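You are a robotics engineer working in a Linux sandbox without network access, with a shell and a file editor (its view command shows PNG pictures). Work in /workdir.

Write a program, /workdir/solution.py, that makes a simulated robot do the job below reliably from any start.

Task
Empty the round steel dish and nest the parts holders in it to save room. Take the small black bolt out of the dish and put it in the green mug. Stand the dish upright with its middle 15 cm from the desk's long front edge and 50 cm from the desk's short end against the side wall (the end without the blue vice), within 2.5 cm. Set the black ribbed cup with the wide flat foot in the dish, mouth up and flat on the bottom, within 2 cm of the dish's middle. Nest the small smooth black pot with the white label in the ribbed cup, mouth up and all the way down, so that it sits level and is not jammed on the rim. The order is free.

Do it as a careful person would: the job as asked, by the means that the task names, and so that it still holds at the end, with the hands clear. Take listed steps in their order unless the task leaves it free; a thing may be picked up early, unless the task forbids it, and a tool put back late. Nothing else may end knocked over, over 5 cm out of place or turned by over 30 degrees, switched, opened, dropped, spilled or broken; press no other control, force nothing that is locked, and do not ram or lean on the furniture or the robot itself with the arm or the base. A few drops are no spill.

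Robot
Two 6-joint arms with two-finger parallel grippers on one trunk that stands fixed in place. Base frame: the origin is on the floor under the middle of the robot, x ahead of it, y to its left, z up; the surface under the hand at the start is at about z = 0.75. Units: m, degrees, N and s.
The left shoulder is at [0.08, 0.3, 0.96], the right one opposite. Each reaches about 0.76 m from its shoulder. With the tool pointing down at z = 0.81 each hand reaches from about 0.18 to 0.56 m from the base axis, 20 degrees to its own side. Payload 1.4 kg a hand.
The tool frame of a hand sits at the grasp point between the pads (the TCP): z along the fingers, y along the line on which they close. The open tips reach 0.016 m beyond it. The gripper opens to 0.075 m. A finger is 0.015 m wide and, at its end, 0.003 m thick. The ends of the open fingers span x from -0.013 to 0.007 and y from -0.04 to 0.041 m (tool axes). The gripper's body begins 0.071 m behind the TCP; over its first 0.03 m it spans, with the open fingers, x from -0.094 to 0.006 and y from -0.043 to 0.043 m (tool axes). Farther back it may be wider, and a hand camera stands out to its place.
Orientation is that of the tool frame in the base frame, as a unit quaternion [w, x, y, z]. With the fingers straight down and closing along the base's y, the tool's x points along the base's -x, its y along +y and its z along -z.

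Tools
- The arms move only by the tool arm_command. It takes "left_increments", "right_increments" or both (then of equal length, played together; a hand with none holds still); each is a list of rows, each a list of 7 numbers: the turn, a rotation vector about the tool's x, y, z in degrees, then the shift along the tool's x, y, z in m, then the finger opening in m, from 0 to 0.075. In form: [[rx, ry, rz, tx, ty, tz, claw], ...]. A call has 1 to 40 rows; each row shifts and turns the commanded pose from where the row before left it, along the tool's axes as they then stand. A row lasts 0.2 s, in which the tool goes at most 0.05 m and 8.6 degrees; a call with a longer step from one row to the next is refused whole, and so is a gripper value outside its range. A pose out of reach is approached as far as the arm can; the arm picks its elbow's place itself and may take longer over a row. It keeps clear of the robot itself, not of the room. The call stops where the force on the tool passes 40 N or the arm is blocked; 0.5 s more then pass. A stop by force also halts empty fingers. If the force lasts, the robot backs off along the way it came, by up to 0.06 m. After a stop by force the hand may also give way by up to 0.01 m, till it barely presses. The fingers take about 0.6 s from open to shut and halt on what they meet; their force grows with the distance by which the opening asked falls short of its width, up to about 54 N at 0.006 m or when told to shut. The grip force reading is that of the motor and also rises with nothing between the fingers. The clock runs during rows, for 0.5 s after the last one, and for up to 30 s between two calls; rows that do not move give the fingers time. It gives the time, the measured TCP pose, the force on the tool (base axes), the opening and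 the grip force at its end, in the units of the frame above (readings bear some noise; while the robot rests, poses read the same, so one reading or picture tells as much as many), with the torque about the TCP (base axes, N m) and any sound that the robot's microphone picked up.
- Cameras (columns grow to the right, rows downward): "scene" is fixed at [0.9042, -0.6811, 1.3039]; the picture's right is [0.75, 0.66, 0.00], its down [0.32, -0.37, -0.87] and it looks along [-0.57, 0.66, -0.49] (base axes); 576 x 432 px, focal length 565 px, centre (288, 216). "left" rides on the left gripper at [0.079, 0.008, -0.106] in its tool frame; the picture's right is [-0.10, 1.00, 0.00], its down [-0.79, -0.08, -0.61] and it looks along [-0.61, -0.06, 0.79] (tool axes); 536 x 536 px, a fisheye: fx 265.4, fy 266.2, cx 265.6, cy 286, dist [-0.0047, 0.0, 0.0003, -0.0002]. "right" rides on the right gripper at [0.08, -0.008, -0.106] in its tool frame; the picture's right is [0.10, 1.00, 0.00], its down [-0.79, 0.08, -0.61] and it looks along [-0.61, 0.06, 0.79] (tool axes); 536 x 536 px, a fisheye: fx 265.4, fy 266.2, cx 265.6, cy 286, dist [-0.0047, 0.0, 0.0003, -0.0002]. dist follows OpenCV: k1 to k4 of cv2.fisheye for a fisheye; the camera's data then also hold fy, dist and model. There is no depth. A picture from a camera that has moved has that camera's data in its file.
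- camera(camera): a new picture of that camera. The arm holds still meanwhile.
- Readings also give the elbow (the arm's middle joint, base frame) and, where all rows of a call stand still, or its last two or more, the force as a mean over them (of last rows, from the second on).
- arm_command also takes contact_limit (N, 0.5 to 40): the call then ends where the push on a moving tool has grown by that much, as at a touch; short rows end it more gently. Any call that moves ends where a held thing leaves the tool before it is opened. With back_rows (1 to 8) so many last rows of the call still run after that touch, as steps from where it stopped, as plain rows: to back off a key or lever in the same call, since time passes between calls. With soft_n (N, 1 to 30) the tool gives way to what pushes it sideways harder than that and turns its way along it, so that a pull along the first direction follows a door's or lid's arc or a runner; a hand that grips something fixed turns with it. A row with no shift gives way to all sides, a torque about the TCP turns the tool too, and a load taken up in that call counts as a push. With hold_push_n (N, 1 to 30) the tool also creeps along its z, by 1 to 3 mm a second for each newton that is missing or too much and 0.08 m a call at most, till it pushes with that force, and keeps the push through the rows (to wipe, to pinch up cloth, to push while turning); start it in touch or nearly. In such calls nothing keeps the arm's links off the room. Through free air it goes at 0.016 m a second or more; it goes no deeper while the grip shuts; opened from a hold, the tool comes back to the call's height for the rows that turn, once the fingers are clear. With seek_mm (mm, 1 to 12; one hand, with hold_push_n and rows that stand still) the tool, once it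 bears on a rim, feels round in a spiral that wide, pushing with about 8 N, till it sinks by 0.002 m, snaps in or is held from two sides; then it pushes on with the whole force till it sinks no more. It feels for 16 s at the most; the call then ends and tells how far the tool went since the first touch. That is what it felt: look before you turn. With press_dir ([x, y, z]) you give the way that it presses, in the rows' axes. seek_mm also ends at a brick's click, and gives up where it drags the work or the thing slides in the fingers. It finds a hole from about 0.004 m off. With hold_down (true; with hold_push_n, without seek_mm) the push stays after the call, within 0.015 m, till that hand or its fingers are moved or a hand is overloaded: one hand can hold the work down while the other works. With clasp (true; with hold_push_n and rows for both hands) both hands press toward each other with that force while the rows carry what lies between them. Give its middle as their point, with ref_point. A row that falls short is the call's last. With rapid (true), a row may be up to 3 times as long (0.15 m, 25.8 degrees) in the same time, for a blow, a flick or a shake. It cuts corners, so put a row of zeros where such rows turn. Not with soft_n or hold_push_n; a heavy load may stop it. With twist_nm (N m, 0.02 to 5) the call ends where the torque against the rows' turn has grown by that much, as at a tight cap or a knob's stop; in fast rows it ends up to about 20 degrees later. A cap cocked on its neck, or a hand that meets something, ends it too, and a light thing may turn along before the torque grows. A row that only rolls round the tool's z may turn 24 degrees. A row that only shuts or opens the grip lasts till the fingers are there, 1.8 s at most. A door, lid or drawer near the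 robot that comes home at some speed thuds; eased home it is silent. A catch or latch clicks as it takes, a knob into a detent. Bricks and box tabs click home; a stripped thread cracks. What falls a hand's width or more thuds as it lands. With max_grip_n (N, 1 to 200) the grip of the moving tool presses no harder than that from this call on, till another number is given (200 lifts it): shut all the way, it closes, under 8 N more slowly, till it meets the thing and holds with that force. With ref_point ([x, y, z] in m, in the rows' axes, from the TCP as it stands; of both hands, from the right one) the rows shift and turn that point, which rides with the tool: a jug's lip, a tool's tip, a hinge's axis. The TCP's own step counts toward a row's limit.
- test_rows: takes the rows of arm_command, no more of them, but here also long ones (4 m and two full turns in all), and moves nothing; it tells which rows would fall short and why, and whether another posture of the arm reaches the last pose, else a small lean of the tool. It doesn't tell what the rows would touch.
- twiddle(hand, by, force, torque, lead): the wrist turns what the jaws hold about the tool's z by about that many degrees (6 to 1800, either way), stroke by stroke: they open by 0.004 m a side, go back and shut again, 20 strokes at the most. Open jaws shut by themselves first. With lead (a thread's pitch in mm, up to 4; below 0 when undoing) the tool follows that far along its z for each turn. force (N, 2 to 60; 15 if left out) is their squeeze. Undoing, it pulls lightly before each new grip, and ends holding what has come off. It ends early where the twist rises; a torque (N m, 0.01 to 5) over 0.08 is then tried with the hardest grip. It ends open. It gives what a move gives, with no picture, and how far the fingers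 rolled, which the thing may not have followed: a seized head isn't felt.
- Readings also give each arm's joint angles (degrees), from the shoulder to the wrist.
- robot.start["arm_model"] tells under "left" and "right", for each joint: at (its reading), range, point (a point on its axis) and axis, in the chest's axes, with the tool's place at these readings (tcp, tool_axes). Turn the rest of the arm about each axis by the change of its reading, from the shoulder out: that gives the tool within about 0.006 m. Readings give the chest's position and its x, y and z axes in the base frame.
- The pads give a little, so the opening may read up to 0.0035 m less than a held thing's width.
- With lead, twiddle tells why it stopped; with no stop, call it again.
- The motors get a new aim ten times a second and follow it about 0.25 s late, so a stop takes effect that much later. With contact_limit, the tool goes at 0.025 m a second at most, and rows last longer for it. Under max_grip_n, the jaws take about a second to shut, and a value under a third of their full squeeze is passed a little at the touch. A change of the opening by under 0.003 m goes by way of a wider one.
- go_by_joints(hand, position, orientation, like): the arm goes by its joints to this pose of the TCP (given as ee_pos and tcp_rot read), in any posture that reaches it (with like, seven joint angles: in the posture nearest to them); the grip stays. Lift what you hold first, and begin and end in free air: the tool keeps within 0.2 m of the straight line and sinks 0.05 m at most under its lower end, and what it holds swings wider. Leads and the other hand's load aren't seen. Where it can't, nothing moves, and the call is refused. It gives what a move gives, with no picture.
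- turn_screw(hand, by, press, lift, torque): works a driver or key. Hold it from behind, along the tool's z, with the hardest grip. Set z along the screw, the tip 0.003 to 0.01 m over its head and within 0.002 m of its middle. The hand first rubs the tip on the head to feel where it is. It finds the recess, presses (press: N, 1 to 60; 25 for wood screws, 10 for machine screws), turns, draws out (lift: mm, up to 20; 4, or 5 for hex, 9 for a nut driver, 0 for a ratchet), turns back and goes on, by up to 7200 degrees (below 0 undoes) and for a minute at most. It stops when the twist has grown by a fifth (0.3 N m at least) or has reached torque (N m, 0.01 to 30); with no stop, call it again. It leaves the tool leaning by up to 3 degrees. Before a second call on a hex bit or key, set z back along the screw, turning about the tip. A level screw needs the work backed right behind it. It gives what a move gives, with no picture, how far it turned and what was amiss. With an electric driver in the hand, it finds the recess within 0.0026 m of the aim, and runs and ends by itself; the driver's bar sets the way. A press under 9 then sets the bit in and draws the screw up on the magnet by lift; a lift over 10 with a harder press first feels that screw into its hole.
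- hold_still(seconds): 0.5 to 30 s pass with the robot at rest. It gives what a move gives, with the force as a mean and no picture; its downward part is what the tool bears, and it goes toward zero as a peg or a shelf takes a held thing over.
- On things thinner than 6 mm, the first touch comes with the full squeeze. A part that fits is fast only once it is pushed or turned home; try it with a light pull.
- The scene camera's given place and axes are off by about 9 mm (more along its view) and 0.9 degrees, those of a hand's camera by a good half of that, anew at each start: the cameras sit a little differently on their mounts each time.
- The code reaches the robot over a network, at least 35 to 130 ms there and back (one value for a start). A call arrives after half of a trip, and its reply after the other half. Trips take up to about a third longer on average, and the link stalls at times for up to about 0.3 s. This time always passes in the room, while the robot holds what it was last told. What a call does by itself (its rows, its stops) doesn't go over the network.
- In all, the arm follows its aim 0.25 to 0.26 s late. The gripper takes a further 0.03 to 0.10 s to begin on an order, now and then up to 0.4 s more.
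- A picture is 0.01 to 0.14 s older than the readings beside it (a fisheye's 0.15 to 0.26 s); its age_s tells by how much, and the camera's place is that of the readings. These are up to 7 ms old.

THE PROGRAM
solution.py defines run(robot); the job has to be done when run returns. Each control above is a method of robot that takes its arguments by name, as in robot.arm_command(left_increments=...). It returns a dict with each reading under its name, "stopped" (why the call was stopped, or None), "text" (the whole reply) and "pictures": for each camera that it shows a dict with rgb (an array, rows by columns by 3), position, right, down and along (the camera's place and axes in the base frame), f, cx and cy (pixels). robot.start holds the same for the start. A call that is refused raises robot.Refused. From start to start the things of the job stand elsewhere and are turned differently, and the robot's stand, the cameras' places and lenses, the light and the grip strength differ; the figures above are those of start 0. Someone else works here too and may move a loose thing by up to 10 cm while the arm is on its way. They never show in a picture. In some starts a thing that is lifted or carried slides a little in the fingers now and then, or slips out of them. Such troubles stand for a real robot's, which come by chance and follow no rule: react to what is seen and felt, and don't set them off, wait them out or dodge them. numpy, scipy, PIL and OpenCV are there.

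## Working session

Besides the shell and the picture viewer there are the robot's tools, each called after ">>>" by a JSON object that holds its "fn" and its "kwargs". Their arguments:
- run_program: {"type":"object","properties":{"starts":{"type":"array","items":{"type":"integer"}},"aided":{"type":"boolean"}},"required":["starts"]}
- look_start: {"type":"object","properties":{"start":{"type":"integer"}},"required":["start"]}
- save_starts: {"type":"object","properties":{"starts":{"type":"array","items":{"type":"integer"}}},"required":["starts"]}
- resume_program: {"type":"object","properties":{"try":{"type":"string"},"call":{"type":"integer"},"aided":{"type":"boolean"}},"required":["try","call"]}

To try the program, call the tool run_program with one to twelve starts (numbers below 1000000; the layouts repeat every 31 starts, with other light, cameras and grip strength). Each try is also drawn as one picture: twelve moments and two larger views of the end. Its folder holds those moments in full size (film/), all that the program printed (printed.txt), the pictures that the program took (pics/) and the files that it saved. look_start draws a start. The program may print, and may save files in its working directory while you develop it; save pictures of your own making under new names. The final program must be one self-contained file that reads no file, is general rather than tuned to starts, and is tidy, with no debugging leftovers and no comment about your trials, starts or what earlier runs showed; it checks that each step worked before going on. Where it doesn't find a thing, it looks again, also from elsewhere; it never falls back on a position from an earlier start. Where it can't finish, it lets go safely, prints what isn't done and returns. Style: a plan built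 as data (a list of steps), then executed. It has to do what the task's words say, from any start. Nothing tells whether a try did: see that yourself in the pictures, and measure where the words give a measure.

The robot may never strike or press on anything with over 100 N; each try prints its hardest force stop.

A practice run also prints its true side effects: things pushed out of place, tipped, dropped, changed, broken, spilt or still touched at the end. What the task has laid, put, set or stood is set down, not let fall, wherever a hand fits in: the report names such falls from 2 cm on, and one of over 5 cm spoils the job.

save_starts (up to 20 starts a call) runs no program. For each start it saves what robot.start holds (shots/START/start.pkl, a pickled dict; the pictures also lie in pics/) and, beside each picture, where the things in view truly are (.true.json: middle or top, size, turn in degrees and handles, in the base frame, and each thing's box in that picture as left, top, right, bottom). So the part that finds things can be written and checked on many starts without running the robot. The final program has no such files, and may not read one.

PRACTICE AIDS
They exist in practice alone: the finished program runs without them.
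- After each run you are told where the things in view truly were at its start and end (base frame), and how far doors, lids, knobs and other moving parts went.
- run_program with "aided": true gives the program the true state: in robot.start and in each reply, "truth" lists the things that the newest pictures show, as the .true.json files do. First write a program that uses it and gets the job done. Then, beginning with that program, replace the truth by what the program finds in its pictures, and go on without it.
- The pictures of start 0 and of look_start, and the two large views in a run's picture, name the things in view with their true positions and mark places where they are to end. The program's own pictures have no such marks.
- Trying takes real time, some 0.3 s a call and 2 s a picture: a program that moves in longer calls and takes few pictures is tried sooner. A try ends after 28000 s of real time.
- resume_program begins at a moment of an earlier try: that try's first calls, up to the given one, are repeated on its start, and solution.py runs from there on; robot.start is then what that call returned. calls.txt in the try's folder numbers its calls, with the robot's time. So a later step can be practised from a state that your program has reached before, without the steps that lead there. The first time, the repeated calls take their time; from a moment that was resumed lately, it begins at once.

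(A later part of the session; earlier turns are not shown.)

```bash
cd /workdir && cat dev/p3_vision.py
```

```text
GREY, SHADE, GREEN, WARMTH = range(4)
# A circular edge of a round thing: which part of it shows, in which layer of the picture,
# and whether that layer rises outward (1), falls (-1) or may do either (0).
Ring = namedtuple("Ring", "radius z shows layer sign")
# A round thing: the least slope that counts as one of its edges, and the least quality of a true fit.
Shape = namedtuple("Shape", "radius height contrast quality rings")
CUP_OUTLINE = [Ring(0.0291, 0.024, "outline", SHADE, 1), Ring(0.0353, 0.0037, "outline", SHADE, 1)]
SHAPES = {
    "mug": Shape(0.040, 0.095, 3, 0.45, [Ring(0.0375, 0.095, "whole", GREY, 0), Ring(0.0378, 0.094, "near", GREEN, 1),
                                         Ring(0.0375, 0.0076, "near", GREEN, -1)]),
    "dish": Shape(0.075, 0.042, 3, 0.5, [Ring(0.074, 0.042, "whole", GREY, 0), Ring(0.062, 0.014, "inside", GREY, 0)]),
    "cup": Shape(0.036, 0.024, 5, 0.55, [*CUP_OUTLINE, Ring(0.0274, 0.024, "lip", SHADE, 1)]),
    "pot": Shape(0.028, 0.035, 5, 0.55, [Ring(0.0279, 0.035, "outline", SHADE, 1), Ring(0.0272, 0.035, "lip", SHADE, 1),
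                                         Ring(0.0247, 0.0055, "near", SHADE, 1)]),
}
# The pot seated level in the cup: on its floor, or on the ledge just above that.
NESTS = {"nest": 0.004, "ledge nest": 0.010}
for key, seat in NESTS.items():
    mouth = [ring._replace(z=ring.z + seat) for ring in SHAPES["pot"].rings[:2]]
    SHAPES[key] = Shape(0.036, mouth[0].z, 5, 0.55, mouth + CUP_OUTLINE)
BLEED = 0.9  # by how many pixels a black thing's edges seem drawn in, in the SHADE layer
ROUND = ("mug", "dish", "cup", "pot")
# A thing drawn onto a picture: how well its edges show, how well those of its weakest circle do,
# and what share and what length of them is in view.
Fit = namedtuple("Fit", "name foot quality weakest seen length")


def merit(fit):
    return (fit.quality + fit.weakest / 2 - 0.4) * fit.length * (fit.seen > 0.4)


def sample(image, uv):
    flat = uv.astype(np.float32).reshape(uv.shape[0], -1, 2)
    out = cv2.remap(image, flat[..., 0], flat[..., 1], cv2.INTER_LINEAR)
    return out.reshape(uv.shape[:-1] + image.shape[2:])


def fisheye(picture, rays):
    """The pixels of rays that are given in the camera's axes."""
    r = np.hypot(rays[..., 0], rays[..., 1]) + 1e-12
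    angle = np.arctan2(r, rays[..., 2])
    scale = angle * np.polyval([*picture["dist"][::-1], 1], angle * angle) / r
    return np.stack([picture["cx"] + picture["f"] * scale * rays[..., 0],
                     picture["cy"] + picture["fy"] * scale * rays[..., 1]], -1)


def circle(radius, z=0.0, count=24):
    return radius * heading(np.arange(count) * 360 / count) + UP * z


def hull_of(name):
    """Points all round a thing, from its foot."""
    if name not in SHAPES:
        return circle(radius_of(name))
    return np.vstack([circle(0.8 * SHAPES[name].radius), *(circle(ring.radius + 0.001, ring.z) for ring in SHAPES[name].rings)])


def radius_of(name):
    return SHAPES[name].radius if name in SHAPES else 0.014


def square(reach, cell):
    line = np.arange(-round(reach / cell), round(reach / cell) + 1) * cell
    x, y = np.meshgrid(line, line)
    return np.stack([x, y, 0 * x], -1)


class View:
    """A hand camera's picture, placed in the room, with the hand itself masked."""

    def __init__(self, shot):
        self.shot, arm = shot, shot.arm
        self.tool = arm.true_axes(shot.tcp, shot.axes)
        self.place, self.axes = shot.tcp + self.tool @ arm.camera_place, self.tool @ arm.camera_axes
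        self.rgb = shot.picture["rgb"].astype(np.float32)
        self.grey = cv2.GaussianBlur(self.rgb.mean(2), (0, 0), 0.6)
        red, green, blue = np.moveaxis(cv2.GaussianBlur(self.rgb, (0, 0), 0.8), 2, 0)
        greenness = np.clip(150 * (green - np.maximum(red, blue)) / (green + 15), 0, 40)
        self.layers = np.dstack([self.grey, 40 * np.log(self.grey + 10), greenness, 100 * (red - blue) / (red + blue + 15)])
        v, u = np.indices(self.grey.shape)
        self.mask = np.zeros_like(self.grey)
        self.mask[5:-5, 5:-5] = (np.hypot(u - shot.picture["cx"], v - shot.picture["cy"]) < 1.06 * shot.picture["f"])[5:-5, 5:-5]
        parts = [box_corners((0.007, -0.094), (-0.05, 0.05), (-0.056, -0.095)),
                 box_corners((-0.012, -0.075), (-0.033, 0.033), (-0.09, -0.2))]
        for side in (-1, 1):
            sections = finger_sections(shot.opening, side)
            parts += [np.vstack(pair) for pair in zip(sections, sections[1:])]
        for part in parts:
            self.hide(shot.tcp + ((part[:, None] + part) / 2).reshape(-1, 3) @ self.tool.T)

    def project(self, points):
        return fisheye(self.shot.picture, (points - self.place) @ self.axes)

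    def hide(self, points):
        outline = cv2.convexHull(self.project(points).round().astype(np.int32))
        cv2.fillConvexPoly(self.mask, outline, 0)
        cv2.polylines(self.mask, [outline], True, 0, 5)

    def hide_round(self, name, foot):
        shape = SHAPES[name]
        self.hide(foot + np.vstack([circle(shape.radius + 0.002, z) for z in (0, shape.height)]))

    def ring_peaks(self, name, around, reach, count=6):
        """The places near a point where the picture best shows a thing's circles."""
        shape, cell = SHAPES[name], 0.002
        grid = around + square(reach + shape.radius, cell)
        votes = 0
        for ring in shape.rings:
            uv = self.project(grid + UP * ring.z)
            dy, dx = np.gradient(cv2.GaussianBlur(sample(self.layers, uv)[..., ring.layer], (0, 0), 1.0))
            slope = (dx + 1j * dy) / np.sqrt(dx ** 2 + dy ** 2 + shape.contrast ** 2 / 4) * (sample(self.mask, uv) > 0.99)
            offset = square(ring.radius + 0.005, cell) @ [-1, -1j, 0]
            band = np.exp(-0.5 * ((abs(offset) - ring.radius) / 0.002) ** 2)
            power = 1 if ring.sign else 2
            kernel = (ring.sign or 1) * band / band.sum() * np.exp(-1j * power * np.angle(offset))
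            votes = votes + fftconvolve(slope ** power, kernel, "same").real
        votes[apart(grid, around) > reach] = 0
        peaks = (votes == cv2.dilate(votes, np.ones((5, 5) if self.close_to(name) else (15, 15)))) & (votes > 0.2)
        return grid[peaks][np.argsort(-votes[peaks])[:count]]

    def ring_points(self, rings, foot, axes):
        """The points of a thing's circles that should show: offsets, pixels, outward normals, and circles with layers and signs."""
        eye = (self.place - foot) @ axes

        def radius_at(points, z):
            return apart(eye + (points - eye) * (z - eye[2]) / (points[:, 2:] - eye[2]), 0)

        rows, discs = [], [(ring.radius - 1e-4, ring.z) for ring in rings]
        discs += [(min(discs)[0], z) for z in np.linspace(0.004, rings[0].z, 6)]
        for number, ring in enumerate(rings):
            p = circle(ring.radius, ring.z, 72)
            if ring.shows == "outline":
                p = p[np.all([radius_at(p, z) > radius for radius, z in discs], 0)]
            elif ring.shows == "inside":
                p = p[radius_at(p, rings[0].z) < rings[0].radius - 0.003]
            elif ring.shows in ("near", "lip"):
                p = p[(p[:, :2] * unit((eye - p)[:, :2])).sum(1) > 0.2 * ring.radius]
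            rows += [[*point, number, ring.layer, ring.sign] for point in p]
        points, kinds = np.hsplit(np.array(rows), [3])
        uv = self.project(foot + points @ axes.T)
        along = unit(self.project(foot + (points + 0.01 * np.cross(UP, points)) @ axes.T) - uv)
        free = sample(self.mask, uv) > 0.99
        return points[free] @ axes.T, uv[free], along[free, ::-1] * [-1, 1], kinds[free].astype(int), free.mean()

    def fit_round(self, name, foot, axes=np.eye(3), height_doubt=0.008):
        """Draws a thing's circles onto the picture's edges, starting from a guess of its foot."""
        shape, guess = SHAPES[name], foot
        for reach in (7, 5, 3, 2, 2):
            points, uv, normal, kinds, seen = self.ring_points(shape.rings, foot, axes)
            if len(points) < 12:
                return Fit(name, foot, 0.0, 0.0, 0.0, 0.0)
            shift, strength = edges_near(self.layers, uv - normal * BLEED * (kinds[:, 1:2] == SHADE), normal, *kinds.T[1:], reach)
            weight = strength ** 2 / (strength ** 2 + shape.contrast ** 2)
            jacobian = np.stack([((self.project(foot + points + 1e-4 * e) - uv) * normal).sum(1) / 1e-4 for e in np.eye(3)], 1)
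            prior, step = np.diag([100, 100, height_doubt ** -2]), np.zeros(3)
            for scale in (reach, reach / 2, reach / 3, reach / 3):
                weighted = jacobian.T * weight / (1 + ((shift - jacobian @ step) / scale) ** 2) ** 2 / 8
                step = np.linalg.solve(weighted @ jacobian + prior, weighted @ shift + prior @ (guess - foot))
            foot = foot + step
        slack = 0.5 + 0.1 / np.linalg.norm(foot - self.place)
        backing = weight * np.exp(-0.5 * ((shift - jacobian @ step) / slack) ** 2)
        circles = [backing[kinds[:, 0] == number] for number, ring in enumerate(shape.rings) if ring.shows != "lip"]
        weakest = min((part.mean() for part in circles if len(part) > 15), default=0)
        return Fit(name, foot, backing.mean(), weakest, seen, apart(points, 0).sum() * 2 * np.pi / 72)

    def slide(self, point, z):
        """The point at another height that shows at the same pixel."""
        return self.place + (point - self.place) * (z - self.place[2]) / (point[2] - self.place[2])

    def best_fit(self, name, top, support):
        """The best fit of a thing whose top shows where this point does."""
        height, errors = SHAPES[name].height, (-0.012, -0.006, 0, 0.006, 0.012) if self.close_to(name) else (-0.006, 0, 0.006)
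        return max((self.fit_round(name, self.slide(top, support + height + dz) - UP * height) for dz in errors), key=merit)

    def close_to(self, name):
        """Whether the camera is so low over a thing that the arm's own error in height matters."""
        return self.place[2] < DESK + SHAPES[name].height + 0.22

    def find_round(self, name, around, reach, support, rivals=()):
        """The true fits near a point of a thing, and of its rivals in the same places.

        support gives the height that a thing would stand at.
        """
        shape, guesses, fits = SHAPES[name], [around], []
        for dz in (0, -0.01, 0.01) if self.close_to(name) else (0,):
            peaks = self.ring_peaks(name, around + UP * (support(name, around) + dz - around[2]), reach)
            guesses += [self.slide(peak, support(name, peak) + dz) for peak in peaks]
        for fit in sorted((self.fit_round(name, guess) for guess in guesses), key=merit, reverse=True)[:8]:
            if fit.quality > 0.6 * shape.quality and fit.seen > 0.4 and all(apart(fit.foot, other.foot) > 0.004 for other in fits):
                top = fit.foot + UP * shape.height
                fits += [fit, *(self.best_fit(other, top, support(other, fit.foot)) for other in {name, *rivals})]
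        return [fit for fit in fits if self.is_true(fit)]

    def is_true(self, fit):
        if fit.quality < SHAPES[fit.name].quality or fit.seen < 0.45:
            return False
        return self.shows_green(fit.foot) if fit.name == "mug" else fit.name in ("dish", "pot") or fit.weakest > 0.28

    def overlap(self, one, other):
        """Whether two fits are drawn onto the same part of the picture."""
        a, b = (fit.foot + UP * SHAPES[fit.name].height for fit in (one, other))
        return apart(self.slide(a, b[2]), b) < 0.035

    def shows_green(self, foot):
        """Whether the wall that a mug at this place turns to the camera is green."""
        side = bearing(self.place - foot) + np.arange(-40, 41, 10)
        uv = self.project(foot + 0.039 * heading(side) + np.array([0.03, 0.05, 0.07])[:, None, None] * UP)
        return np.mean((sample(self.layers[..., GREEN], uv) > 5) & (sample(self.mask, uv) > 0.99)) > 0.3

    def handle_votes(self, foot):
        """For every 10 degrees round the mug: how much speaks for its handle being there."""
        body = np.zeros_like(self.mask)
        hull = self.project(foot + np.vstack([circle(0.042), circle(0.042, SHAPES["mug"].height)]))
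        cv2.fillConvexPoly(body, cv2.convexHull(hull.astype(np.int32)), 1)
        uv = self.project(foot + np.array([circle(r, z, 36) for r, z in ((0.06, 0.077), (0.071, 0.058), (0.062, 0.035))]))
        green = sample(cv2.dilate(self.layers[..., GREEN], np.ones((3, 3))), uv) > 8
        return (np.where(green, 1, -1) * sample(self.mask * (1 - body), uv)).sum(0)

    def find_bolt(self, around, reach):
        """The darkest bolt-sized bar near a point, at that point's height: how much darker it is, its middle and its yaw."""
        cell = 0.0008
        grid, patch = around + square(reach + 0.02, cell), square(0.02, cell)
        uv = self.project(grid)
        shade = sample(self.layers[..., SHADE], uv)
        hidden = cv2.dilate((sample(self.mask, uv) < 0.99).astype(np.uint8), np.ones((15, 15))) > 0
        bars = []
        for yaw in range(0, 180, 6):
            along, across = patch @ heading(yaw), patch @ heading(yaw + 90)

            def mean(x, y, half_length, half_width):
                box = (abs(along - x) < half_length) & (abs(across - y) < half_width)
                return cv2.filter2D(shade, -1, box / box.sum())

            bar = np.max([mean(x, 0, 0.004, 0.0012) for x in (-0.008, 0, 0.008)], 0)
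            sides = [mean(0, y, 0.009, 0.0012) for y in (-0.0062, 0.0062)]
            ends = [mean(x, 0, 0.0015, 0.002) for x in (-0.0175, 0.0175)]
            contrast = np.where(hidden | (apart(grid, around) > reach), 0, np.min(sides + ends, 0) - bar)
            best = np.unravel_index(contrast.argmax(), contrast.shape)
            bars.append((contrast[best], grid[best], yaw))
        return max(bars, key=lambda bar: bar[0])


def edges_near(layers, uv, normal, layer, signs, reach):
    """How far along each normal the strongest near edge lies, in pixels, and how strong it is."""
    steps = np.arange(-reach - 1, reach + 1.01, 0.5)
    line = sample(layers, uv[:, None] + steps[:, None] * normal[:, None])[np.arange(len(uv)), :, layer]
    slope, steps = line[:, 2:] - line[:, :-2], steps[1:-1]
    slope = np.where(signs[:, None] == 0, abs(slope), signs[:, None] * slope)
    best = (slope * np.exp(-0.5 * (steps / reach) ** 2))[:, 1:-1].argmax(1) + 1
    before, peak, after = (slope[np.arange(len(best)), best + d] for d in (-1, 0, 1))
    return steps[best] + 0.25 * np.clip((before - after) / np.minimum(before - 2 * peak + after, -1e-6), -2, 2), np.maximum(peak, 0)
```

```bash
cd /workdir && cat dev/p4_survey.py dev/p5_bench.py
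```

```text
def calibrate_mount(arm, shots):
    """Puts the hand's camera where it must sit for the open fingertips to show as they do."""
    picture = shots[0].picture
    brightest = np.max([shot.picture["rgb"].mean(2) for shot in shots], 0).astype(np.float32)
    corners = TIP + np.array([[0, -0.0385, 0], [0, 0.0385, 0]])

    def pixels(place):
        return fisheye(picture, (corners - place) @ arm.camera_axes)

    found = []
    for (u, v), inward in zip(pixels(arm.camera_place).astype(int), (0.25, -0.25)):
        patch = cv2.resize(brightest[v - 45:v + 50, u - 45:u + 45], None, fx=4, fy=4, interpolation=cv2.INTER_CUBIC)
        _, labels = cv2.connectedComponents((patch < np.sqrt(np.prod(np.percentile(patch, [5, 55]) + 10)) - 10).astype(np.uint8))
        y, x = np.nonzero(labels == np.bincount(labels[-1], labels[-1] > 0).argmax())
        point = inward * x - y > np.max(inward * x - y) - 2
        found.append(np.array([x[point].mean(), y[point].mean()]) / 4 + [u - 45.375, v - 45.375])
    fit = least_squares(lambda place: (pixels(place) - found).ravel(), arm.camera_place)
    if abs(fit.fun).max() < 3 and np.linalg.norm(fit.x - arm.camera_place) < 0.025:
        arm.camera_place = fit.x


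def straight_lines(view):
    """For each straight edge in a picture: the normal of its plane of sight (camera axes), and its doubt."""
    half, focal = 550, 280
    rays = square(half, 1) + UP * focal
    flat = sample(255 * (view.rgb.mean(2) / 255) ** 0.7, fisheye(view.shot.picture, rays)).astype(np.uint8)
    ends = cv2.createLineSegmentDetector(cv2.LSD_REFINE_STD, 0.7, 0.6, 1.0).detect(flat)[0].reshape(-1, 2, 2)
    ends = unit(np.dstack([ends - half, np.full(ends.shape[:2], focal)]))
    normals = np.cross(ends[:, 0], ends[:, 1])
    lengths = np.linalg.norm(normals, axis=1)
    free = sample(cv2.erode(view.mask, np.ones((11, 11))), fisheye(view.shot.picture, ends.sum(1))) > 0.99
    keep = free & (lengths > 0.05)
    return unit(normals[keep]), 0.0012 / lengths[keep] + 0.006


def calibrate_wrist(arm, shots):
    """Sets the wrist's tilt errors so that the room's edges run level or upright.

    Returns the room's turn as this hand sees it, in degrees mod 90.
    """
    lines = [straight_lines(View(shot)) for shot in shots]
    doubt = np.concatenate([d for _, d in lines])

    def misses(x):
        arm.wrist_error = np.array([x[0], x[1], 0])
        normals = np.vstack([n @ (arm.true_axes(s.tcp, s.axes) @ arm.camera_axes).T for s, (n, _) in zip(shots, lines)])
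        return abs(normals @ turn(UP * x[2])).min(1) / doubt

    guesses = box_corners((-0.04, 0, 0.04), (-0.04, 0, 0.04), np.radians(np.arange(0, 90, 2)))
    x = min(guesses, key=lambda x: np.log1p(misses(x) ** 2 / 4).sum())
    for scale in (2, 1, 0.6):
        x = least_squares(misses, x, loss="cauchy", f_scale=scale).x
    arm.wrist_error = np.array([x[0], x[1], 0])
    return np.degrees(x[2])


def common_turn(sightings):
    """The turn of all cameras about the upright, in degrees, by which they best agree on where things are."""
    pull, hold = 0.0, 0.03 ** -2
    for pairs in sightings:
        eyes = np.array([view.place for view, _ in pairs])
        rays = np.array([foot for _, foot in pairs]) - eyes
        weights = 1 / (0.004 ** 2 + 0.02 ** 2 * apart(rays, 0) ** 2)
        feet, swing = eyes + rays, np.cross(UP, rays)
        feet, swing = (v - np.average(v, 0, weights) for v in (feet, swing))
        pull -= weights @ (feet * swing).sum(1)
        hold += weights @ (swing * swing).sum(1)
    return np.degrees(pull / hold)


def rise_across(view, layer, points):
    """The rise of a layer from row to row of these points, as a median over the columns in view."""
    uv = view.project(points)
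    values = sample(np.log(view.grey + 5) if layer == GREY else view.layers[..., layer], uv)
    free = sample(view.mask, uv) > 0.99
    values = gaussian_filter1d(values, 1.5, axis=0)
    rise = np.ma.masked_array(np.roll(values, -5, 0) - np.roll(values, 5, 0), ~(np.roll(free, -9, 0) & np.roll(free, 9, 0)))
    rise[:9] = rise[-9:] = np.ma.masked
    return np.where(rise.count(1) > 0.3 * points.shape[1], np.ma.median(rise, 1).filled(0), 0)


def consensus(estimates, what):
    """The weighted mean of those (value, weight) pairs that lie near the best-backed value."""
    if not estimates:
        raise Setback(f"{what} was not seen")
    values, weights = np.array([v for v, _ in estimates]), np.array([w for _, w in estimates])
    near = np.linalg.norm((values[:, None] - values).reshape(len(values), len(values), -1), axis=2) < 0.025
    backers = near[(near @ np.sqrt(weights)).argmax()]
    return np.average(values[backers], 0, weights[backers])


def front_edge(views, inward, along, feet):
    """How far inward the desk's front edge lies: the last brightening line before the things."""
    depths = (feet @ inward).min() + np.arange(-0.3, -0.01, 0.001)
    stretch = np.median(feet @ along) + np.arange(-0.15, 0.15, 0.003)
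    points = depths[:, None, None] * inward + stretch[:, None] * along + UP * DESK
    estimates = []
    for view in views:
        rise = rise_across(view, GREY, points)
        peaks, _ = find_peaks(rise, height=max(0.1, 0.3 * rise.max()))
        if len(peaks):
            estimates.append((depths[peaks[-1]], np.linalg.norm(points[peaks[-1]].mean(0) - view.place) ** -4))
    return consensus(estimates, "the desk's front edge")


def wall_end(views, inward, along, feet, front):
    """How far along the desk ends: there the wood's warm colour gives way to the side wall's grey."""
    places = (feet @ along).max() + np.arange(0.01, 0.6, 0.001)
    points = places[:, None, None] * along + (front + np.arange(0.015, 0.25, 0.002))[:, None] * inward + UP * DESK
    estimates = []
    for view in views:
        fall = -rise_across(view, WARMTH, points)
        if fall.max() > 3:
            estimates.append((places[fall.argmax()], np.linalg.norm(points[fall.argmax()].mean(0) - view.place) ** -4))
    return consensus(estimates, "the desk's end at the wall")


# What each thing may lie in, the innermost first.
HOLDERS = {"mug": (), "dish": (), "cup": ("dish",), "pot": ("cup", "dish"), "bolt": ("mug", "dish"), **dict.fromkeys(NESTS, ("dish",))}


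class Bench:
    """What is known of the desk and of the things on it. A thing's place is the middle of its foot."""

    def __init__(self):
        self.things = {}
        self.handle_votes = np.zeros(36)
        self.bolt_yaw = 0.0
        self.mishaps = []  # the arms, fingertip places and stances with which something went wrong
        self.inward, self.along = np.eye(3)[:2]
        self.front = self.end = np.inf

    @property
    def spot(self):
        """Where the dish is to stand."""
        return (self.front + FROM_FRONT) * self.inward + (self.end - FROM_END) * self.along + UP * DESK

    def read_survey(self, shots):
        """Calibrates the hands on these pictures, then finds the things and the desk's edges in them."""
        turns = {}
        for arm in dict.fromkeys(shot.arm for shot in shots):
            own = [shot for shot in shots if shot.arm is arm]
            calibrate_mount(arm, own)
            turns[arm] = calibrate_wrist(arm, own)

        def views_for(room_turn):
            for arm, seen in turns.items():
                arm.wrist_error[2] = np.radians(wrap(4 * (seen - room_turn)) / 4)
            return [View(shot) for shot in shots]

        def place_of(name):
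            return consensus([(foot, np.linalg.norm(foot - views[i].place) ** -4) for i, foot in sightings[name]], f"the {name}")

        self.things = {}
        room_turn = bearing(heading(4 * np.array(list(turns.values()))).sum(0)) / 4
        views = views_for(room_turn)
        sightings = {name: [] for name in ROUND}
        for i, view in enumerate(views):
            for name, foot in self.sightings(view, ROUND, anywhere=True).items():
                sightings[name].append((i, foot))
        sightings = {name: [(i, foot) for i, foot in found if apart(foot, place_of(name)) < 0.05] if found else []
                     for name, found in sightings.items()}
        room_turn += common_turn([[(views[i], foot) for i, foot in found] for found in sightings.values() if found])
        rough, views = views, views_for(room_turn)
        sightings = {name: [(i, views[i].place + views[i].axes @ rough[i].axes.T @ (foot - rough[i].place)) for i, foot in found]
                     for name, found in sightings.items()}
        self.things = {name: place_of(name) for name in ROUND}
        self.handle_votes = sum(views[i].handle_votes(foot) for i, foot in sightings["mug"])

        # All things lie ahead of the robot, and seen from the front the side wall is at the desk's left end.
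        feet = np.array(list(self.things.values()))
        self.inward = max(heading(room_turn + 90 * np.arange(4)), key=lambda way: (feet @ way).min())
        self.along = np.cross(UP, self.inward)
        front = front_edge(views, self.inward, self.along, feet)
        self.front, self.end = front, wall_end(views, self.inward, self.along, feet, front)

    def sightings(self, view, names, anywhere=False):
        """The places of those of these things that a picture shows, as a rule near where they were."""
        black = [name for name in names if name in ("cup", "pot")]
        black += NESTS if len(black) == 2 else []
        fits, taken, feet = [], [], {}
        for name in names:
            around, reach = (view.place + UP * (DESK - view.place[2]), 0.48) if anywhere else (self.things[name], 0.13)
            fits += view.find_round(name, around, reach, self.support, black if name in black else ())
        for fit in sorted(fits, key=merit, reverse=True):
            parts = {"cup": fit.foot, "pot": fit.foot + UP * NESTS[fit.name]} if fit.name in NESTS else {fit.name: fit.foot}
            # It takes a clearer sight to believe a thing in a new place.
            slope, share = (0.35, 0.45) if all(self.within(fit.foot, name, 0.03) for name in parts) else (0.5, 0.65)
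            if view.place[2] - fit.foot[2] - SHAPES[fit.name].height < slope * apart(view.place, fit.foot) or fit.seen < share:
                continue
            if not parts.keys() & feet and not (fit.name in black and any(view.overlap(fit, other) for other in taken)):
                feet.update(parts)
                taken += [fit] if fit.name in black else []
        return feet

    def find_bolt(self, view, near):
        """Notes where the bolt is if a picture shows it in what holds this point, or else on the desk round it."""
        holder = self.holder_at("bolt", near)
        for name in ROUND:
            if name != holder:
                view.hide_round(name, self.things[name])
        around, reach, least = (self.floor(holder), SHAPES[holder].radius - 0.013, 18) if holder else (near, 0.1, 32)
        contrast, middle, yaw = view.find_bolt(around + UP * 0.0035, reach)
        print("bolt in", holder, round(contrast))
        if contrast > least and middle @ self.inward > self.front:
            self.things["bolt"], self.bolt_yaw = middle - UP * 0.0035, yaw
            return True
        return False

    def locate(self, views):
        """Notes anew where the things are that these overviews show."""
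        seen = [(view, self.sightings(view, ROUND, anywhere=True)) for view in views]
        for name in ROUND:
            found = [(feet[name], np.linalg.norm(feet[name] - view.place) ** -4) for view, feet in seen if name in feet]
            if found:
                self.note(name, consensus(found, name), 0.025)

    def note(self, name, foot, beyond=0.0):
        """Takes a thing's new place if it is that far from the old one. What lay in the thing has gone with it."""
        shift = foot - self.things[name]
        if apart(shift, 0) >= beyond:
            if apart(shift, 0) > 0.02:
                for other in self.contents(name):
                    self.things[other] = self.things[other] + shift
            self.things[name] = foot

    def within(self, point, name, radius):
        return name in self.things and apart(point, self.things[name]) < radius

    def holder_at(self, name, point):
        """The innermost thing that this one would lie in at that point, or None."""
        return next((other for other in HOLDERS[name] if self.within(point, other, SHAPES[other].radius - 0.008)), None)

    def holder_of(self, name):
        return self.holder_at(name, self.things[name]) if name in self.things else None

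    def contents(self, name):
        return [other for other, foot in self.things.items()
                if name in HOLDERS[other] and self.within(foot, name, SHAPES[name].radius - 0.008)]

    def floor(self, name):
        return self.things[name] + UP * FLOORS[name]

    def support(self, name, point):
        """The height of what a thing would stand on at this point."""
        holder = self.holder_at(name, point)
        return self.floor(holder)[2] if holder else DESK

    def gap(self, points, but=()):
        """How far points are from the robot's shelf and from the things on the desk."""
        gaps = [np.maximum(SHELF[0] - points, points - SHELF[1]).max(-1)]
        for name in set(self.things) & set(ROUND) - set(but):
            foot, shape = self.things[name], SHAPES[name]
            radius, height = apart(points, foot), points[..., 2] - foot[2]
            aside = radius - shape.radius
            if name == "dish":
                aside = np.maximum(aside, 0.052 + 0.45 * height - radius)
            gaps.append(np.maximum(aside, height - shape.height))
            if name == "mug":
                handle = foot + 0.058 * heading(10 * gaussian_filter1d(self.handle_votes, 0.8, mode="wrap").argmax())
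                gaps.append(np.maximum(apart(points, handle) - 0.022, height - 0.087))
        return np.min(gaps, 0)

    def clutter_gap(self, points):
        """How far points are from the back of the desk, where other low things lie about."""
        return np.maximum(self.front + 0.27 - points @ self.inward, points[..., 2] - DESK - 0.04)

    def free_places(self, name):
        """The places on the desk's front strip where a thing can stand well clear of the others and of the dish's spot."""
        radius = radius_of(name)
        depths, stretch = np.arange(radius + 0.02, 0.26 - radius, 0.03), np.arange(-0.45, 0.36, 0.03)
        places = (self.spot + (depths[:, None, None] - FROM_FRONT) * self.inward + stretch[:, None] * self.along).reshape(-1, 3)
        free = self.gap(places + UP * 0.02, [name, *self.contents(name)]) > radius + 0.03
        if name != "dish":
            free &= np.minimum(apart(places, self.spot), apart(places, self.things["dish"])) > radius + SHAPES["dish"].radius + 0.03
        return places[free]

    def in_the_way(self):
        """The things that stand where the dish is to go."""
        return [name for name in ("cup", "pot") if self.within(self.spot, name, 0.107) and not self.holder_of(name)]

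    def pose_cost(self, arm, tips, stances, opening, but, rise):
        """How awkward these poses are, from which the hand must also rise; infinite where they will not do."""
        axes = axes_of(stances.reshape(-1, 3))
        tips = np.broadcast_to(tips, stances.shape).reshape(-1, 3)
        strain = np.maximum(arm.strain(tips, axes), arm.strain(tips + UP * rise, axes))
        cost, easy = np.full(len(tips), np.inf), strain < 1
        points = tips[easy, None] + hand_points(opening) @ axes[easy].transpose(0, 2, 1)
        gap = np.minimum(self.gap(points, but), self.end - 0.015 - points @ self.along).min(1, initial=1)
        clutter = self.clutter_gap(points).min(1, initial=1)
        cost[easy] = np.where(gap > 0.004, 3 * strain[easy] ** 2 + 4 * np.clip(1 - gap / 0.025, 0, 1) ** 2 + (clutter < 0), np.inf)
        for other, tip, stance in self.mishaps:
            likeness = np.exp(-((wrap(stances.reshape(-1, 3) - stance) / (25, 12, 25)) ** 2).sum(1))
            cost += (other.side == arm.side) * (apart(tips, tip) < 0.06) * likeness
        return cost.reshape(stances.shape[:-1])

    def route(self, arm, tip, stance):
        """Waypoints round the arm's base to a pose, as low as the things on the way allow."""
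        ends = np.array([arm.tip, tip]) - arm.base
        stances = np.array([arm.stance, stance])
        stances[:, 0] = bearing(ends) + wrap(stances[:, 0] - bearing(ends))
        count = int(max(apart(*ends) / 0.02, np.ptp(stances, axis=0).max() / 7)) + 2
        radii, angles, heights = np.linspace(*np.c_[apart(ends, 0), bearing(ends), ends[:, 2]], count).T
        tips = arm.base + radii[:, None] * heading(angles) + heights[:, None] * UP
        stances = np.linspace(*stances, count)
        body, but = hand_points(arm.opening), []
        if arm.load:
            body, but = np.vstack([body, arm.load_points()]), [arm.load.name, *arm.load.contents]
        body = body @ axes_of(stances).transpose(0, 2, 1)
        for _ in range(40):
            points = tips[:, None] + body
            gap = np.min([self.gap(points, but), self.clutter_gap(points) + 0.01, points[..., 2] - DESK], 0)
            tips[gap.min(1) < 0.016, 2] += 0.005
        z = maximum_filter1d(tips[:, 2], 3)
        tips[:, 2] = np.minimum(np.maximum.accumulate(z), np.maximum.accumulate(z[::-1])[::-1])
        return list(zip(tips, stances))


Move = namedtuple("Move", "cost arm pick place target")
YAWS = np.arange(-180, 180, 10)
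TILTS = {"bolt": (np.arange(0, 40, 5), np.arange(-20, 21, 5)), "dish": (np.arange(0, 45, 5), (-DISH_SLANT, DISH_SLANT)),
         "cup": (np.arange(0, 45, 5), (0,)), "pot": (np.arange(0, 45, 5), (0,))}  # the leans and cants to take a thing with
HOVER = 0.085


def stance_grid(yaws, leans, cants):
    """Stances as a table: a row for each yaw, a column for each tilt."""
    return box_corners(yaws, leans, cants).reshape(len(yaws), -1, 3)


def grip_offset(name, stance):
    """Where the fingertips hold a thing, from its foot."""
    yaw, lean, cant = np.moveaxis(np.asarray(stance), -1, 0)
    if name == "dish":
        return UP * 0.019 - 0.0635 * heading(yaw + 90 * np.sign(cant)) - 0.004 * heading(yaw)
    if name == "bolt":
        return -0.003 * heading(yaw)
    return UP * (0.012 if name == "cup" else 0.025) - (0.006 - 0.0001 * lean[..., None]) * heading(yaw)


def way_out(name, stance):
    """The way by which the open fingers leave a thing, for each unit of height: they follow the dish's slanting wall."""
    return UP - (name == "dish") * 0.25 * heading(stance[0] + 90 * np.sign(stance[2]))


def dip_offset(stance):
    """Where the fingertips are, from the mug's foot, when the shut fingers fill its mouth."""
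    return UP * SHAPES["mug"].height - axes_of(stance) @ [-0.018, 0, -0.039] * [1, 1, 0] - UP * 0.052


def grip_cost(bench, arm, name, foot, stances):
    but = [name, *bench.contents(name), *(other for other in ("cup", "pot") if bench.within(foot, other, 0.03))]
    return bench.pose_cost(arm, foot + grip_offset(name, stances), stances, SPREAD[name], but, HOVER)


def pick_cost(bench, arm, name, stances):
    yaw, lean, cant = np.moveaxis(stances, -1, 0)
    cost = grip_cost(bench, arm, name, bench.things[name], stances)
    if name != "bolt":
        return cost + ((lean - 15) / 25) ** 2
    askew = wrap(2 * (yaw - bench.bolt_yaw)) / 2
    return cost + np.where(abs(askew) < 35, (askew / 22) ** 2, np.inf) + (lean / 25) ** 2 + (cant / 14) ** 2


def best_dip(bench, arm):
    """The cost and the stance of a hand's easiest way into the mug."""
    mug, dips = bench.things["mug"], box_corners(YAWS, np.arange(10, 35, 5), np.arange(-10, 11, 5))
    cost = bench.pose_cost(arm, mug + dip_offset(dips), dips, 0.005, ["mug"], HOVER)
    cost += ((dips[:, 1] - 20) / 10) ** 2 + (dips[:, 2] / 5) ** 2 + abs(wrap(dips[:, 0] - bearing(mug - arm.base))) / 150
    return cost.min(), dips[cost.argmin()]


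def direct_move(bench, arms, name, target):
    """The easiest way for one hand to take a thing, unless it holds it, and to bring it to a place; or None."""
    moves = []
    for arm in [arm for arm in arms if arm.load] or arms:
        if arm.load:
            picks, pick = arm.load.stance[None, None], np.zeros((1, 1))
        else:
            picks = stance_grid(YAWS, *TILTS[name])
            pick = pick_cost(bench, arm, name, picks)
        if bench.holder_at(name, target) == "mug":
            cost, dip = best_dip(bench, arm)
            moves.append(Move(pick.min() + cost, arm, picks.reshape(-1, 3)[pick.argmin()], dip, target))
            continue
        places = picks[0] * [0, 1, 1] + YAWS[:, None, None] * [1, 0, 0]
        before, after = wrap(picks[:, :1, 0] - bearing(bench.things[name] - arm.base)), wrap(YAWS - bearing(target - arm.base))
        rolling = abs(before - after) / 120 + (abs(before) + abs(after)) / 300
        total = pick[:, None] + grip_cost(bench, arm, name, target, places) + rolling[..., None]
        i, j, tilt = np.unravel_index(total.argmin(), total.shape)
        moves.append(Move(total[i, j, tilt], arm, picks[i, tilt], places[j, tilt], target))
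    move = min(moves, key=lambda move: move.cost)
    return move if np.isfinite(move.cost) else None


def move_aside(bench, arms, name, onward=None):
    """A short and easy move of a thing to a free place; if asked, to one from which an empty hand can take it onward."""
    empty = [copy(arm) for arm in arms]
    for arm in empty:
        arm.load = None
    later, moves = copy(bench), []
    ends = [bench.things[name]] + ([] if onward is None else [onward])
    for place in sorted(bench.free_places(name), key=lambda place: sum(apart(place, end) ** 2 for end in ends)):
        later.things = {**bench.things, name: place}
        if (first := direct_move(bench, arms, name, place)) and (onward is None or direct_move(later, empty, name, onward)):
            moves.append(first)
        if len(moves) == 4:
            break
    if not moves:
        raise Setback(f"no hand can move the {name} from where it is")
    return min(moves, key=lambda move: move.cost)


def best_view(bench, arms, point, heights, slants):
    """An arm, a fingertip place and a stance from which the camera sees a point; the first height and slant are best."""
    stances, views = box_corners(YAWS, np.arange(-10, 31, 10), (0,)), []
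    for arm, (i, height), (j, slant) in product(arms, enumerate(heights), enumerate(slants)):
        eyes = point + height * (UP - np.tan(np.radians(slant)) * heading(stances[:, 0]))
        tips = eyes - axes_of(stances) @ (arm.camera_place - TIP)
        cost = bench.pose_cost(arm, tips, stances, arm.opening, [], 0) + ((stances[:, 1] + 25 - slant) / 30) ** 2 + i / 2 + j
        cost += abs(wrap(stances[:, 0] - bearing(point - arm.base))) / 80 + 0.7 * (apart(arm.tip, point) > 0.15)
        views.append((cost.min(), arm, tips[cost.argmin()], stances[cost.argmin()]))
    cost, *view = min(views, key=lambda view: view[0])
    return view if np.isfinite(cost) else None
```

```bash
cd /workdir && cat dev/p6_job.py dev/log_tail.py
```

```text
# Fingertip places and yaws from which the hands see the desk. Each hand waits at its last one.
LOOKOUTS = {"left": [(0.29, 0.14, 1.00, -35), (0.27, 0.25, 1.01, 10), (0.26, 0.22, 1.01, -10)],
            "right": [(0.29, -0.15, 1.00, 35), (0.27, -0.44, 1.00, -50), (0.31, -0.33, 1.00, -10), (0.26, -0.27, 1.01, 10)]}
# How they are shifted from one round of looking to the next.
LOOKOUT_SHIFTS = [(0, 0, 0, 0), (0.05, 0.03, -0.02, 15), (0.04, -0.03, 0.02, -15)]
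# The heights and the slants from which the camera looks for the bolt.
VIEWS = {"mug": ((0.235, 0.21), (0, 6, 12)), "open": ((0.2, 0.17), (20, 30, 40))}


class Job:
    def __init__(self, robot):
        self.arms = [Arm(robot, "left"), Arm(robot, "right")]
        self.bench = Bench()
        self.busy = None  # the arm that is out over the desk
        self.rounds, self.survey_shots = 0, []
        self.bolt_hint = None  # where the bolt is likely to be while it is out of sight
        self.fallen = set()  # the things that have slipped out and not been set down since
        self.inspected = False

    # Moving and looking

    def travel(self, arm, tip, stance):
        if self.busy is not arm:
            self.park()
        self.busy, self.inspected = arm, False
        path = self.bench.route(arm, tip, stance)
        if path[0][0][2] > arm.tip[2] + 0.005:
            arm.creep(*path[0], step=0.02)
        arm.go(path[1:])
        arm.settle(tip, stance)

    def park(self):
        if arm := self.busy:
            *tip, yaw = LOOKOUTS[arm.side][-1]
            self.travel(arm, np.array(tip), (yaw, 0, 0))
            if arm.opening < OPEN:
                arm.grip(OPEN)
            self.busy = None

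    def look_round(self):
        """Pictures from all lookouts."""
        shift, shots = LOOKOUT_SHIFTS[self.rounds % len(LOOKOUT_SHIFTS)], []
        self.rounds += 1
        for arm in self.arms:
            for *tip, yaw in np.add(LOOKOUTS[arm.side], shift):
                self.travel(arm, np.array(tip), (yaw, 0, 0))
                shots.append(arm.snap())
        return shots

    def look(self, arm, *wanted):
        """Takes a picture and notes where the wanted things are, and any other that has been moved. Returns what it saw."""
        bench, view = self.bench, View(arm.snap())
        held = [name for hand in self.arms if hand.load for name in (hand.load.name, *hand.load.contents)]
        if arm.load:
            self.gauge(arm, view)
            tip, axes = arm.pose()
            view.hide(tip + arm.load_points() @ axes.T)
        seen = set()
        for name, foot in bench.sightings(view, [name for name in ROUND if name not in held]).items():
            if np.linalg.norm(foot - view.place) < 0.48:
                bench.note(name, foot, 0 if name in wanted else 0.01 + 0.08 * apart(foot, view.place))
                seen.add(name)
        if "bolt" in wanted and bench.find_bolt(view, bench.things.get("bolt", self.bolt_hint)):
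            seen.add("bolt")
        return seen

    def sight(self, arm, *names):
        """Sees these things from close by, if need be from higher up. Failing that, the waiting hand looks whether one has been moved."""
        before, missing = dict(self.bench.things), set(names) - self.look(arm, *names)
        if missing:
            arm.creep(arm.tip + UP * 0.035, arm.stance, step=0.02)
            missing -= self.look(arm, *missing)
        for name in missing:
            self.look(next(other for other in self.arms if other is not arm))
            if not self.bench.within(before[name], name, 0.02):
                raise Moved(f"the {name} is not where it was")
            raise Setback(f"the {name} was not seen from close by")

    def gauge(self, arm, view):
        """Notes where a held cup or pot sits in the fingers."""
        if arm.load.name in ("cup", "pot"):
            (tip, axes), foot = arm.pose(), arm.load_foot()
            fits = [fit for name in (NESTS if arm.load.contents else [arm.load.name])
                    for fit in view.find_round(name, foot, 0.015, lambda *_: foot[2]) if np.linalg.norm(fit.foot - foot) < 0.02]
            print("gauge", fits and np.round((max(fits, key=merit).foot - foot) * 1000))
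            if fits:
                arm.load = arm.load._replace(foot=(max(fits, key=merit).foot - tip) @ axes)

    def approach(self, arm, name, offset, stance, heights):
        """Brings the fingertips down over a point that lies at an offset from a thing, with a look at each height."""
        bench = self.bench
        for height, go, leeway in zip(heights, (self.travel, Arm.creep), (0.025, 0.015)):
            aim = bench.things[name]
            go(arm, aim + offset + UP * height, stance)
            self.sight(arm, name)
            if not bench.within(aim, name, leeway):
                raise Moved(f"the {name} is not where it was")

    # Taking and setting down

    def take(self, arm, name, stance):
        bench = self.bench
        offset, way = grip_offset(name, stance), way_out(name, stance)
        if arm.opening != SPREAD[name]:
            arm.grip(SPREAD[name])
        self.approach(arm, name, offset + 0.035 * (way - UP), stance, (HOVER, 0.038))
        tip = bench.things[name] + offset
        if name == "bolt":
            if abs(wrap(2 * (stance[0] - bench.bolt_yaw))) > 90:
                raise Moved("the bolt has turned")
            arm.touch_down(tip, stance)
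            arm.grip(0.012)
            arm.touch_down(tip, stance)
        elif not arm.creep(tip, stance, way=way) and arm.tip[2] > tip[2] + 0.005:
            raise Setback(f"the fingers landed on something before they were round the {name}")
        arm.grip(0.0)
        tip, axes = arm.pose()
        foot = bench.things[name] + (tip - offset - bench.things[name]) * [1, 1, 0]
        arm.load = Load(name, (foot - tip) @ axes, hull_of(name) @ axes, bench.contents(name), stance)
        if not arm.holds:
            self.release(arm)
            raise Setback(f"the fingers did not get hold of the {name}")
        arm.creep(tip + UP * 0.018, stance)
        if name in ("cup", "pot"):
            self.look(arm)

    def release(self, arm):
        """Opens the fingers and draws them up clear of the thing."""
        name, stance = arm.load.name, arm.stance
        self.bench.note(name, arm.load_foot())
        self.fallen -= {name, *arm.load.contents}
        arm.load = None
        arm.grip(SPREAD[name])
        tip, way = arm.tip, way_out(name, stance)
        arm.creep(tip + 0.03 * way, stance, way=way)
        arm.creep(tip + 0.03 * way + UP * 0.03, stance, step=0.02)

    def set_down(self, arm, holder, target, stance):
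        bench, name = self.bench, arm.load.name
        if holder:
            self.approach(arm, holder, UP * FLOORS[holder] - axes_of(stance) @ arm.load.foot, stance, (0.05,))
            target = bench.floor(holder)
        else:
            self.travel(arm, target - axes_of(stance) @ arm.load.foot + UP * 0.025, stance)
        tip = target - axes_of(stance) @ arm.load.foot
        if holder == "cup":
            self.feel_into_cup(arm, tip, stance)
        elif not arm.touch_down(tip, stance) or arm.tip[2] > tip[2] + 0.018:
            raise Setback(f"the {name} did not come to stand where it should")
        print("set", name, np.round((arm.tip - tip) * 1000))
        self.release(arm)
        self.sight(arm, name, *(other for other in HOLDERS[name] if bench.within(target, other, 0.03)))

    def feel_into_cup(self, arm, tip, stance):
        """Lowers the pot into the cup and presses it home. Where it bears on the rim, it tries a little to each side."""
        arm.creep(tip + UP * 0.026, stance, step=0.006)
        for nudge in [0 * UP, 0 * UP, *0.003 * heading(stance[0] + np.array([180, 0, 90, -90]))]:
            arm.creep(tip + nudge - UP * 0.012, stance, step=0.004)
            print("rim", np.round((arm.tip - tip) * 1000))
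            if tip[2] + 0.007 < arm.tip[2] < tip[2] + 0.013:
                arm.creep(tip - UP * 0.012, stance, step=0.006, press=0.018)
            if arm.tip[2] < tip[2] + 0.01:
                return
        raise Setback("the pot did not go down into the cup")

    def drop_in_mug(self, arm, stance):
        """Reaches into the mug as far as the fingers fit, and lets go of the bolt."""
        bench, offset = self.bench, dip_offset(stance)
        self.approach(arm, "mug", offset, stance, (HOVER, 0.068))
        tip = bench.things["mug"] + offset
        if arm.creep(tip + UP * 0.016, stance):
            arm.creep(tip, stance, step=0.005, press=0.008)
        if arm.tip[2] > tip[2] + 0.01:
            raise Setback("the fingers did not get down into the mug")
        arm.load = None
        self.fallen.discard("bolt")
        self.lose_bolt(bench.floor("mug"))
        arm.grip(0.011, rows=3)
        arm.grip(0.0)
        arm.creep(tip + UP * 0.03, stance, step=0.007)
        arm.creep(tip + UP * HOVER, stance, step=0.02)
        self.look(arm, "mug")

    def lose_bolt(self, hint):
        self.bench.things.pop("bolt", None)
        self.bolt_hint = hint

    def play(self, name, move):
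        print(name, move.arm.side, round(move.cost, 1), move.pick, move.place)
        holder = self.bench.holder_at(name, move.target)
        if not move.arm.load:
            self.take(move.arm, name, move.pick)
        if holder and not self.bench.within(move.target, holder, 0.025):
            raise Moved(f"the {holder} is not where it was")
        if holder == "mug":
            self.drop_in_mug(move.arm, move.place)
        else:
            self.set_down(move.arm, holder, move.target, move.place)

    def free_hands(self, but=None):
        """Sets whatever a hand holds down at a free place."""
        for arm in self.arms:
            if arm.load and arm.load.name != but:
                self.play(arm.load.name, move_aside(self.bench, self.arms, arm.load.name))

    # The plan's steps and their checks

    def survey(self):
        self.survey_shots += self.look_round()
        self.bench.read_survey(self.survey_shots)
        self.bolt_hint = self.bench.floor("dish")

    def surveyed(self):
        return self.bolt_hint is not None

    def find_bolt(self):
        """Looks into the dish, into the mug and over the desk, beginning where the bolt is likeliest to be."""
        bench, hint = self.bench, self.bolt_hint
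        left_in_mug = bench.holder_at("bolt", hint) == "mug" and "bolt" not in self.fallen
        desk = hint * [1, 1, 0] + UP * DESK + np.vstack([circle(0.05, count=3), circle(0.16, count=4)])
        places = [bench.floor("dish"), bench.floor("mug"), *(place for place in desk if not (left_in_mug or bench.holder_at("bolt", place)))]
        for place in sorted(places, key=lambda place: apart(place, hint)):
            holder = bench.holder_at("bolt", place)
            if view := best_view(bench, self.arms, place, *VIEWS["mug" if holder == "mug" else "open"]):
                self.travel(*view)
                self.bolt_hint = place
                if "bolt" in self.look(view[0], "bolt", holder):
                    return
        self.bolt_hint = hint
        if not left_in_mug:
            raise Setback("the bolt was not seen")
        print("The bolt was let go inside the mug, but does not show in it.")
        bench.things["bolt"] = bench.floor("mug")

    def bolt_found(self):
        return "bolt" in self.bench.things

    def clear_spot(self):
        name = self.bench.in_the_way()[0]
        self.free_hands(but=name)
        self.play(name, move_aside(self.bench, self.arms, name))

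    def spot_clear(self):
        return not self.bench.in_the_way() or self.placed("dish")

    def target(self, name):
        return self.bench.spot if name == "dish" else self.bench.floor(HOLDERS[name][0])

    def bring(self, name):
        """Carries a thing to where it belongs or, if no one hand reaches both places, to a free place on the way."""
        bench, target = self.bench, self.target(name)
        self.free_hands(but=name)
        self.play(name, direct_move(bench, self.arms, name, target) or move_aside(bench, self.arms, name, target))

    def placed(self, name):
        held = {arm.load.name for arm in self.arms if arm.load}
        if name in held | self.fallen - {"bolt"}:
            return False
        in_use = name == "dish" and (held or self.bench.contents("dish"))
        return self.bench.within(self.target(name), name, 0.02 if in_use else LEEWAY[name])

    def inspect(self):
        self.park()
        for arm in self.arms:
            self.look(arm)
        self.inspected = True

    def is_inspected(self):
        return self.inspected

    def recover(self):
        """After a setback: draws back, sets down what is still held, and looks where everything is."""
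        if not self.surveyed():
            return
        if arm := self.busy:
            self.bench.mishaps.append((arm, arm.tip, arm.stance))
        self.let_go()
        self.bench.locate([View(shot) for shot in self.look_round()])

    def let_go(self):
        bench, arm = self.bench, self.busy
        if arm is None:
            return
        if arm.load and not arm.holds:
            name, foot, arm.load = arm.load.name, arm.load_foot(), None
            foot[2] = bench.support(name, foot)
            self.fallen.add(name)
            if name == "bolt":
                self.lose_bolt(foot)
            else:
                bench.note(name, foot)
        arm.creep(arm.tip + UP * max(0.03, DESK + 0.06 - arm.tip[2]), arm.stance)
        self.free_hands()


LEEWAY = {"bolt": 0.032, "dish": 0.012, "cup": 0.014, "pot": 0.006}  # how far from its target a thing may be seen
TRIES = 6

# A step is taken, with its arguments, while its check fails, provided that the steps it needs are done.
Step = namedtuple("Step", "key text action check arguments needs")
PLAN = [
    Step("survey", "survey the desk", Job.survey, Job.surveyed, (), ()),
    Step("find", "see where the bolt is", Job.find_bolt, Job.bolt_found, (), ("survey",)),
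    Step("bolt", "put the bolt in the mug", Job.bring, Job.placed, ("bolt",), ("find",)),
    Step("clear", "clear the dish's spot", Job.clear_spot, Job.spot_clear, (), ("bolt",)),
    Step("dish", "stand the dish on its spot", Job.bring, Job.placed, ("dish",), ("clear",)),
    Step("cup", "set the ribbed cup in the dish", Job.bring, Job.placed, ("cup",), ("dish",)),
    Step("pot", "nest the pot in the cup", Job.bring, Job.placed, ("pot",), ("cup",)),
    Step("inspect", "draw back and look over the result", Job.inspect, Job.is_inspected, (), ("survey",)),
]


def steps_done(job):
    done = set()
    for step in PLAN:
        if done.issuperset(step.needs) and step.check(job, *step.arguments):
            done.add(step.key)
    return done


def attempt(job, what, action, *arguments):
    """Runs an action; returns the trouble that it met, if any."""
    try:
        action(job, *arguments)
    except (Setback, job.arms[0].robot.Refused) as trouble:
        print(f"Setback while trying to {what}: {trouble}")
        return trouble
    return None


def run(robot):
    job, tries = Job(robot), Counter()
    while True:
        done = steps_done(job)
        step = next((step for step in PLAN if step.key not in done and done.issuperset(step.needs) and tries[step] < TRIES), None)
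        if step is None:
            break
        tries[step] += 1
        trouble = attempt(job, step.text, step.action, *step.arguments)
        if trouble and not isinstance(trouble, Moved):
            attempt(job, "recover", Job.recover)
    attempt(job, "let go", Job.let_go)
    attempt(job, "draw back", Job.park)
    print("\n".join(f"Not done: {step.text}" for step in PLAN if step.key not in done) or "All done.")


import pickle as _pickle, sys as _sys, copy as _copy
class _Logged:
    def __init__(s, robot):
        s._r, s.start, s.Refused, s.log, s.last, s.calls = robot, robot.start, robot.Refused, [], robot.start, []
    def __getattr__(s, name):
        def call(**k):
            r = getattr(s._r, name)(**k)
            f, where, arm = _sys._getframe(1), [], None
            while f and f.f_code.co_name != 'run':
                where.append(f.f_code.co_name)
                if isinstance(f.f_locals.get('self'), Arm): arm = f.f_locals['self']
                f = f.f_back
            where = '/'.join(w for w in where[::-1] if w not in ('command', 'follow', 'go', 'snap'))
            state = dict(where=where, side=arm and arm.side, cal=arm and (arm.wrist_error.copy(), arm.camera_place.copy()), load=arm and arm.load and (arm.load.name, arm.load_points(), arm.load.foot))
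            if name == 'camera': s.log.append((k['camera'], len(s.calls), {**s.last, **r, **state, 'things': _copy.deepcopy(JOB.bench.things), 'spot': JOB.bench.spot}))
            elif 'time' in r: s.last = r
            s.calls.append((name, k, {**{a: b for a, b in r.items() if a not in ('pictures',)}, **state}))
            return r
        return call
_run, _init = run, Job.__init__
def _i(self, robot):
    global JOB
    JOB = self; _init(self, robot)
Job.__init__ = _i
def run(robot):
    LOG = _Logged(robot)
    try: _run(LOG)
    finally:
        _pickle.dump((robot.start, LOG.log), open('log.pkl', 'wb')); _pickle.dump(LOG.calls, open('calls.pkl', 'wb'))
_print = print
def print(*a):
    s = ' '.join(map(str, a))
    open('trace.txt', 'a').write(s + '\n')
    if s[0].isupper(): _print(s.replace('Setback while trying to ', '')[:150])
```

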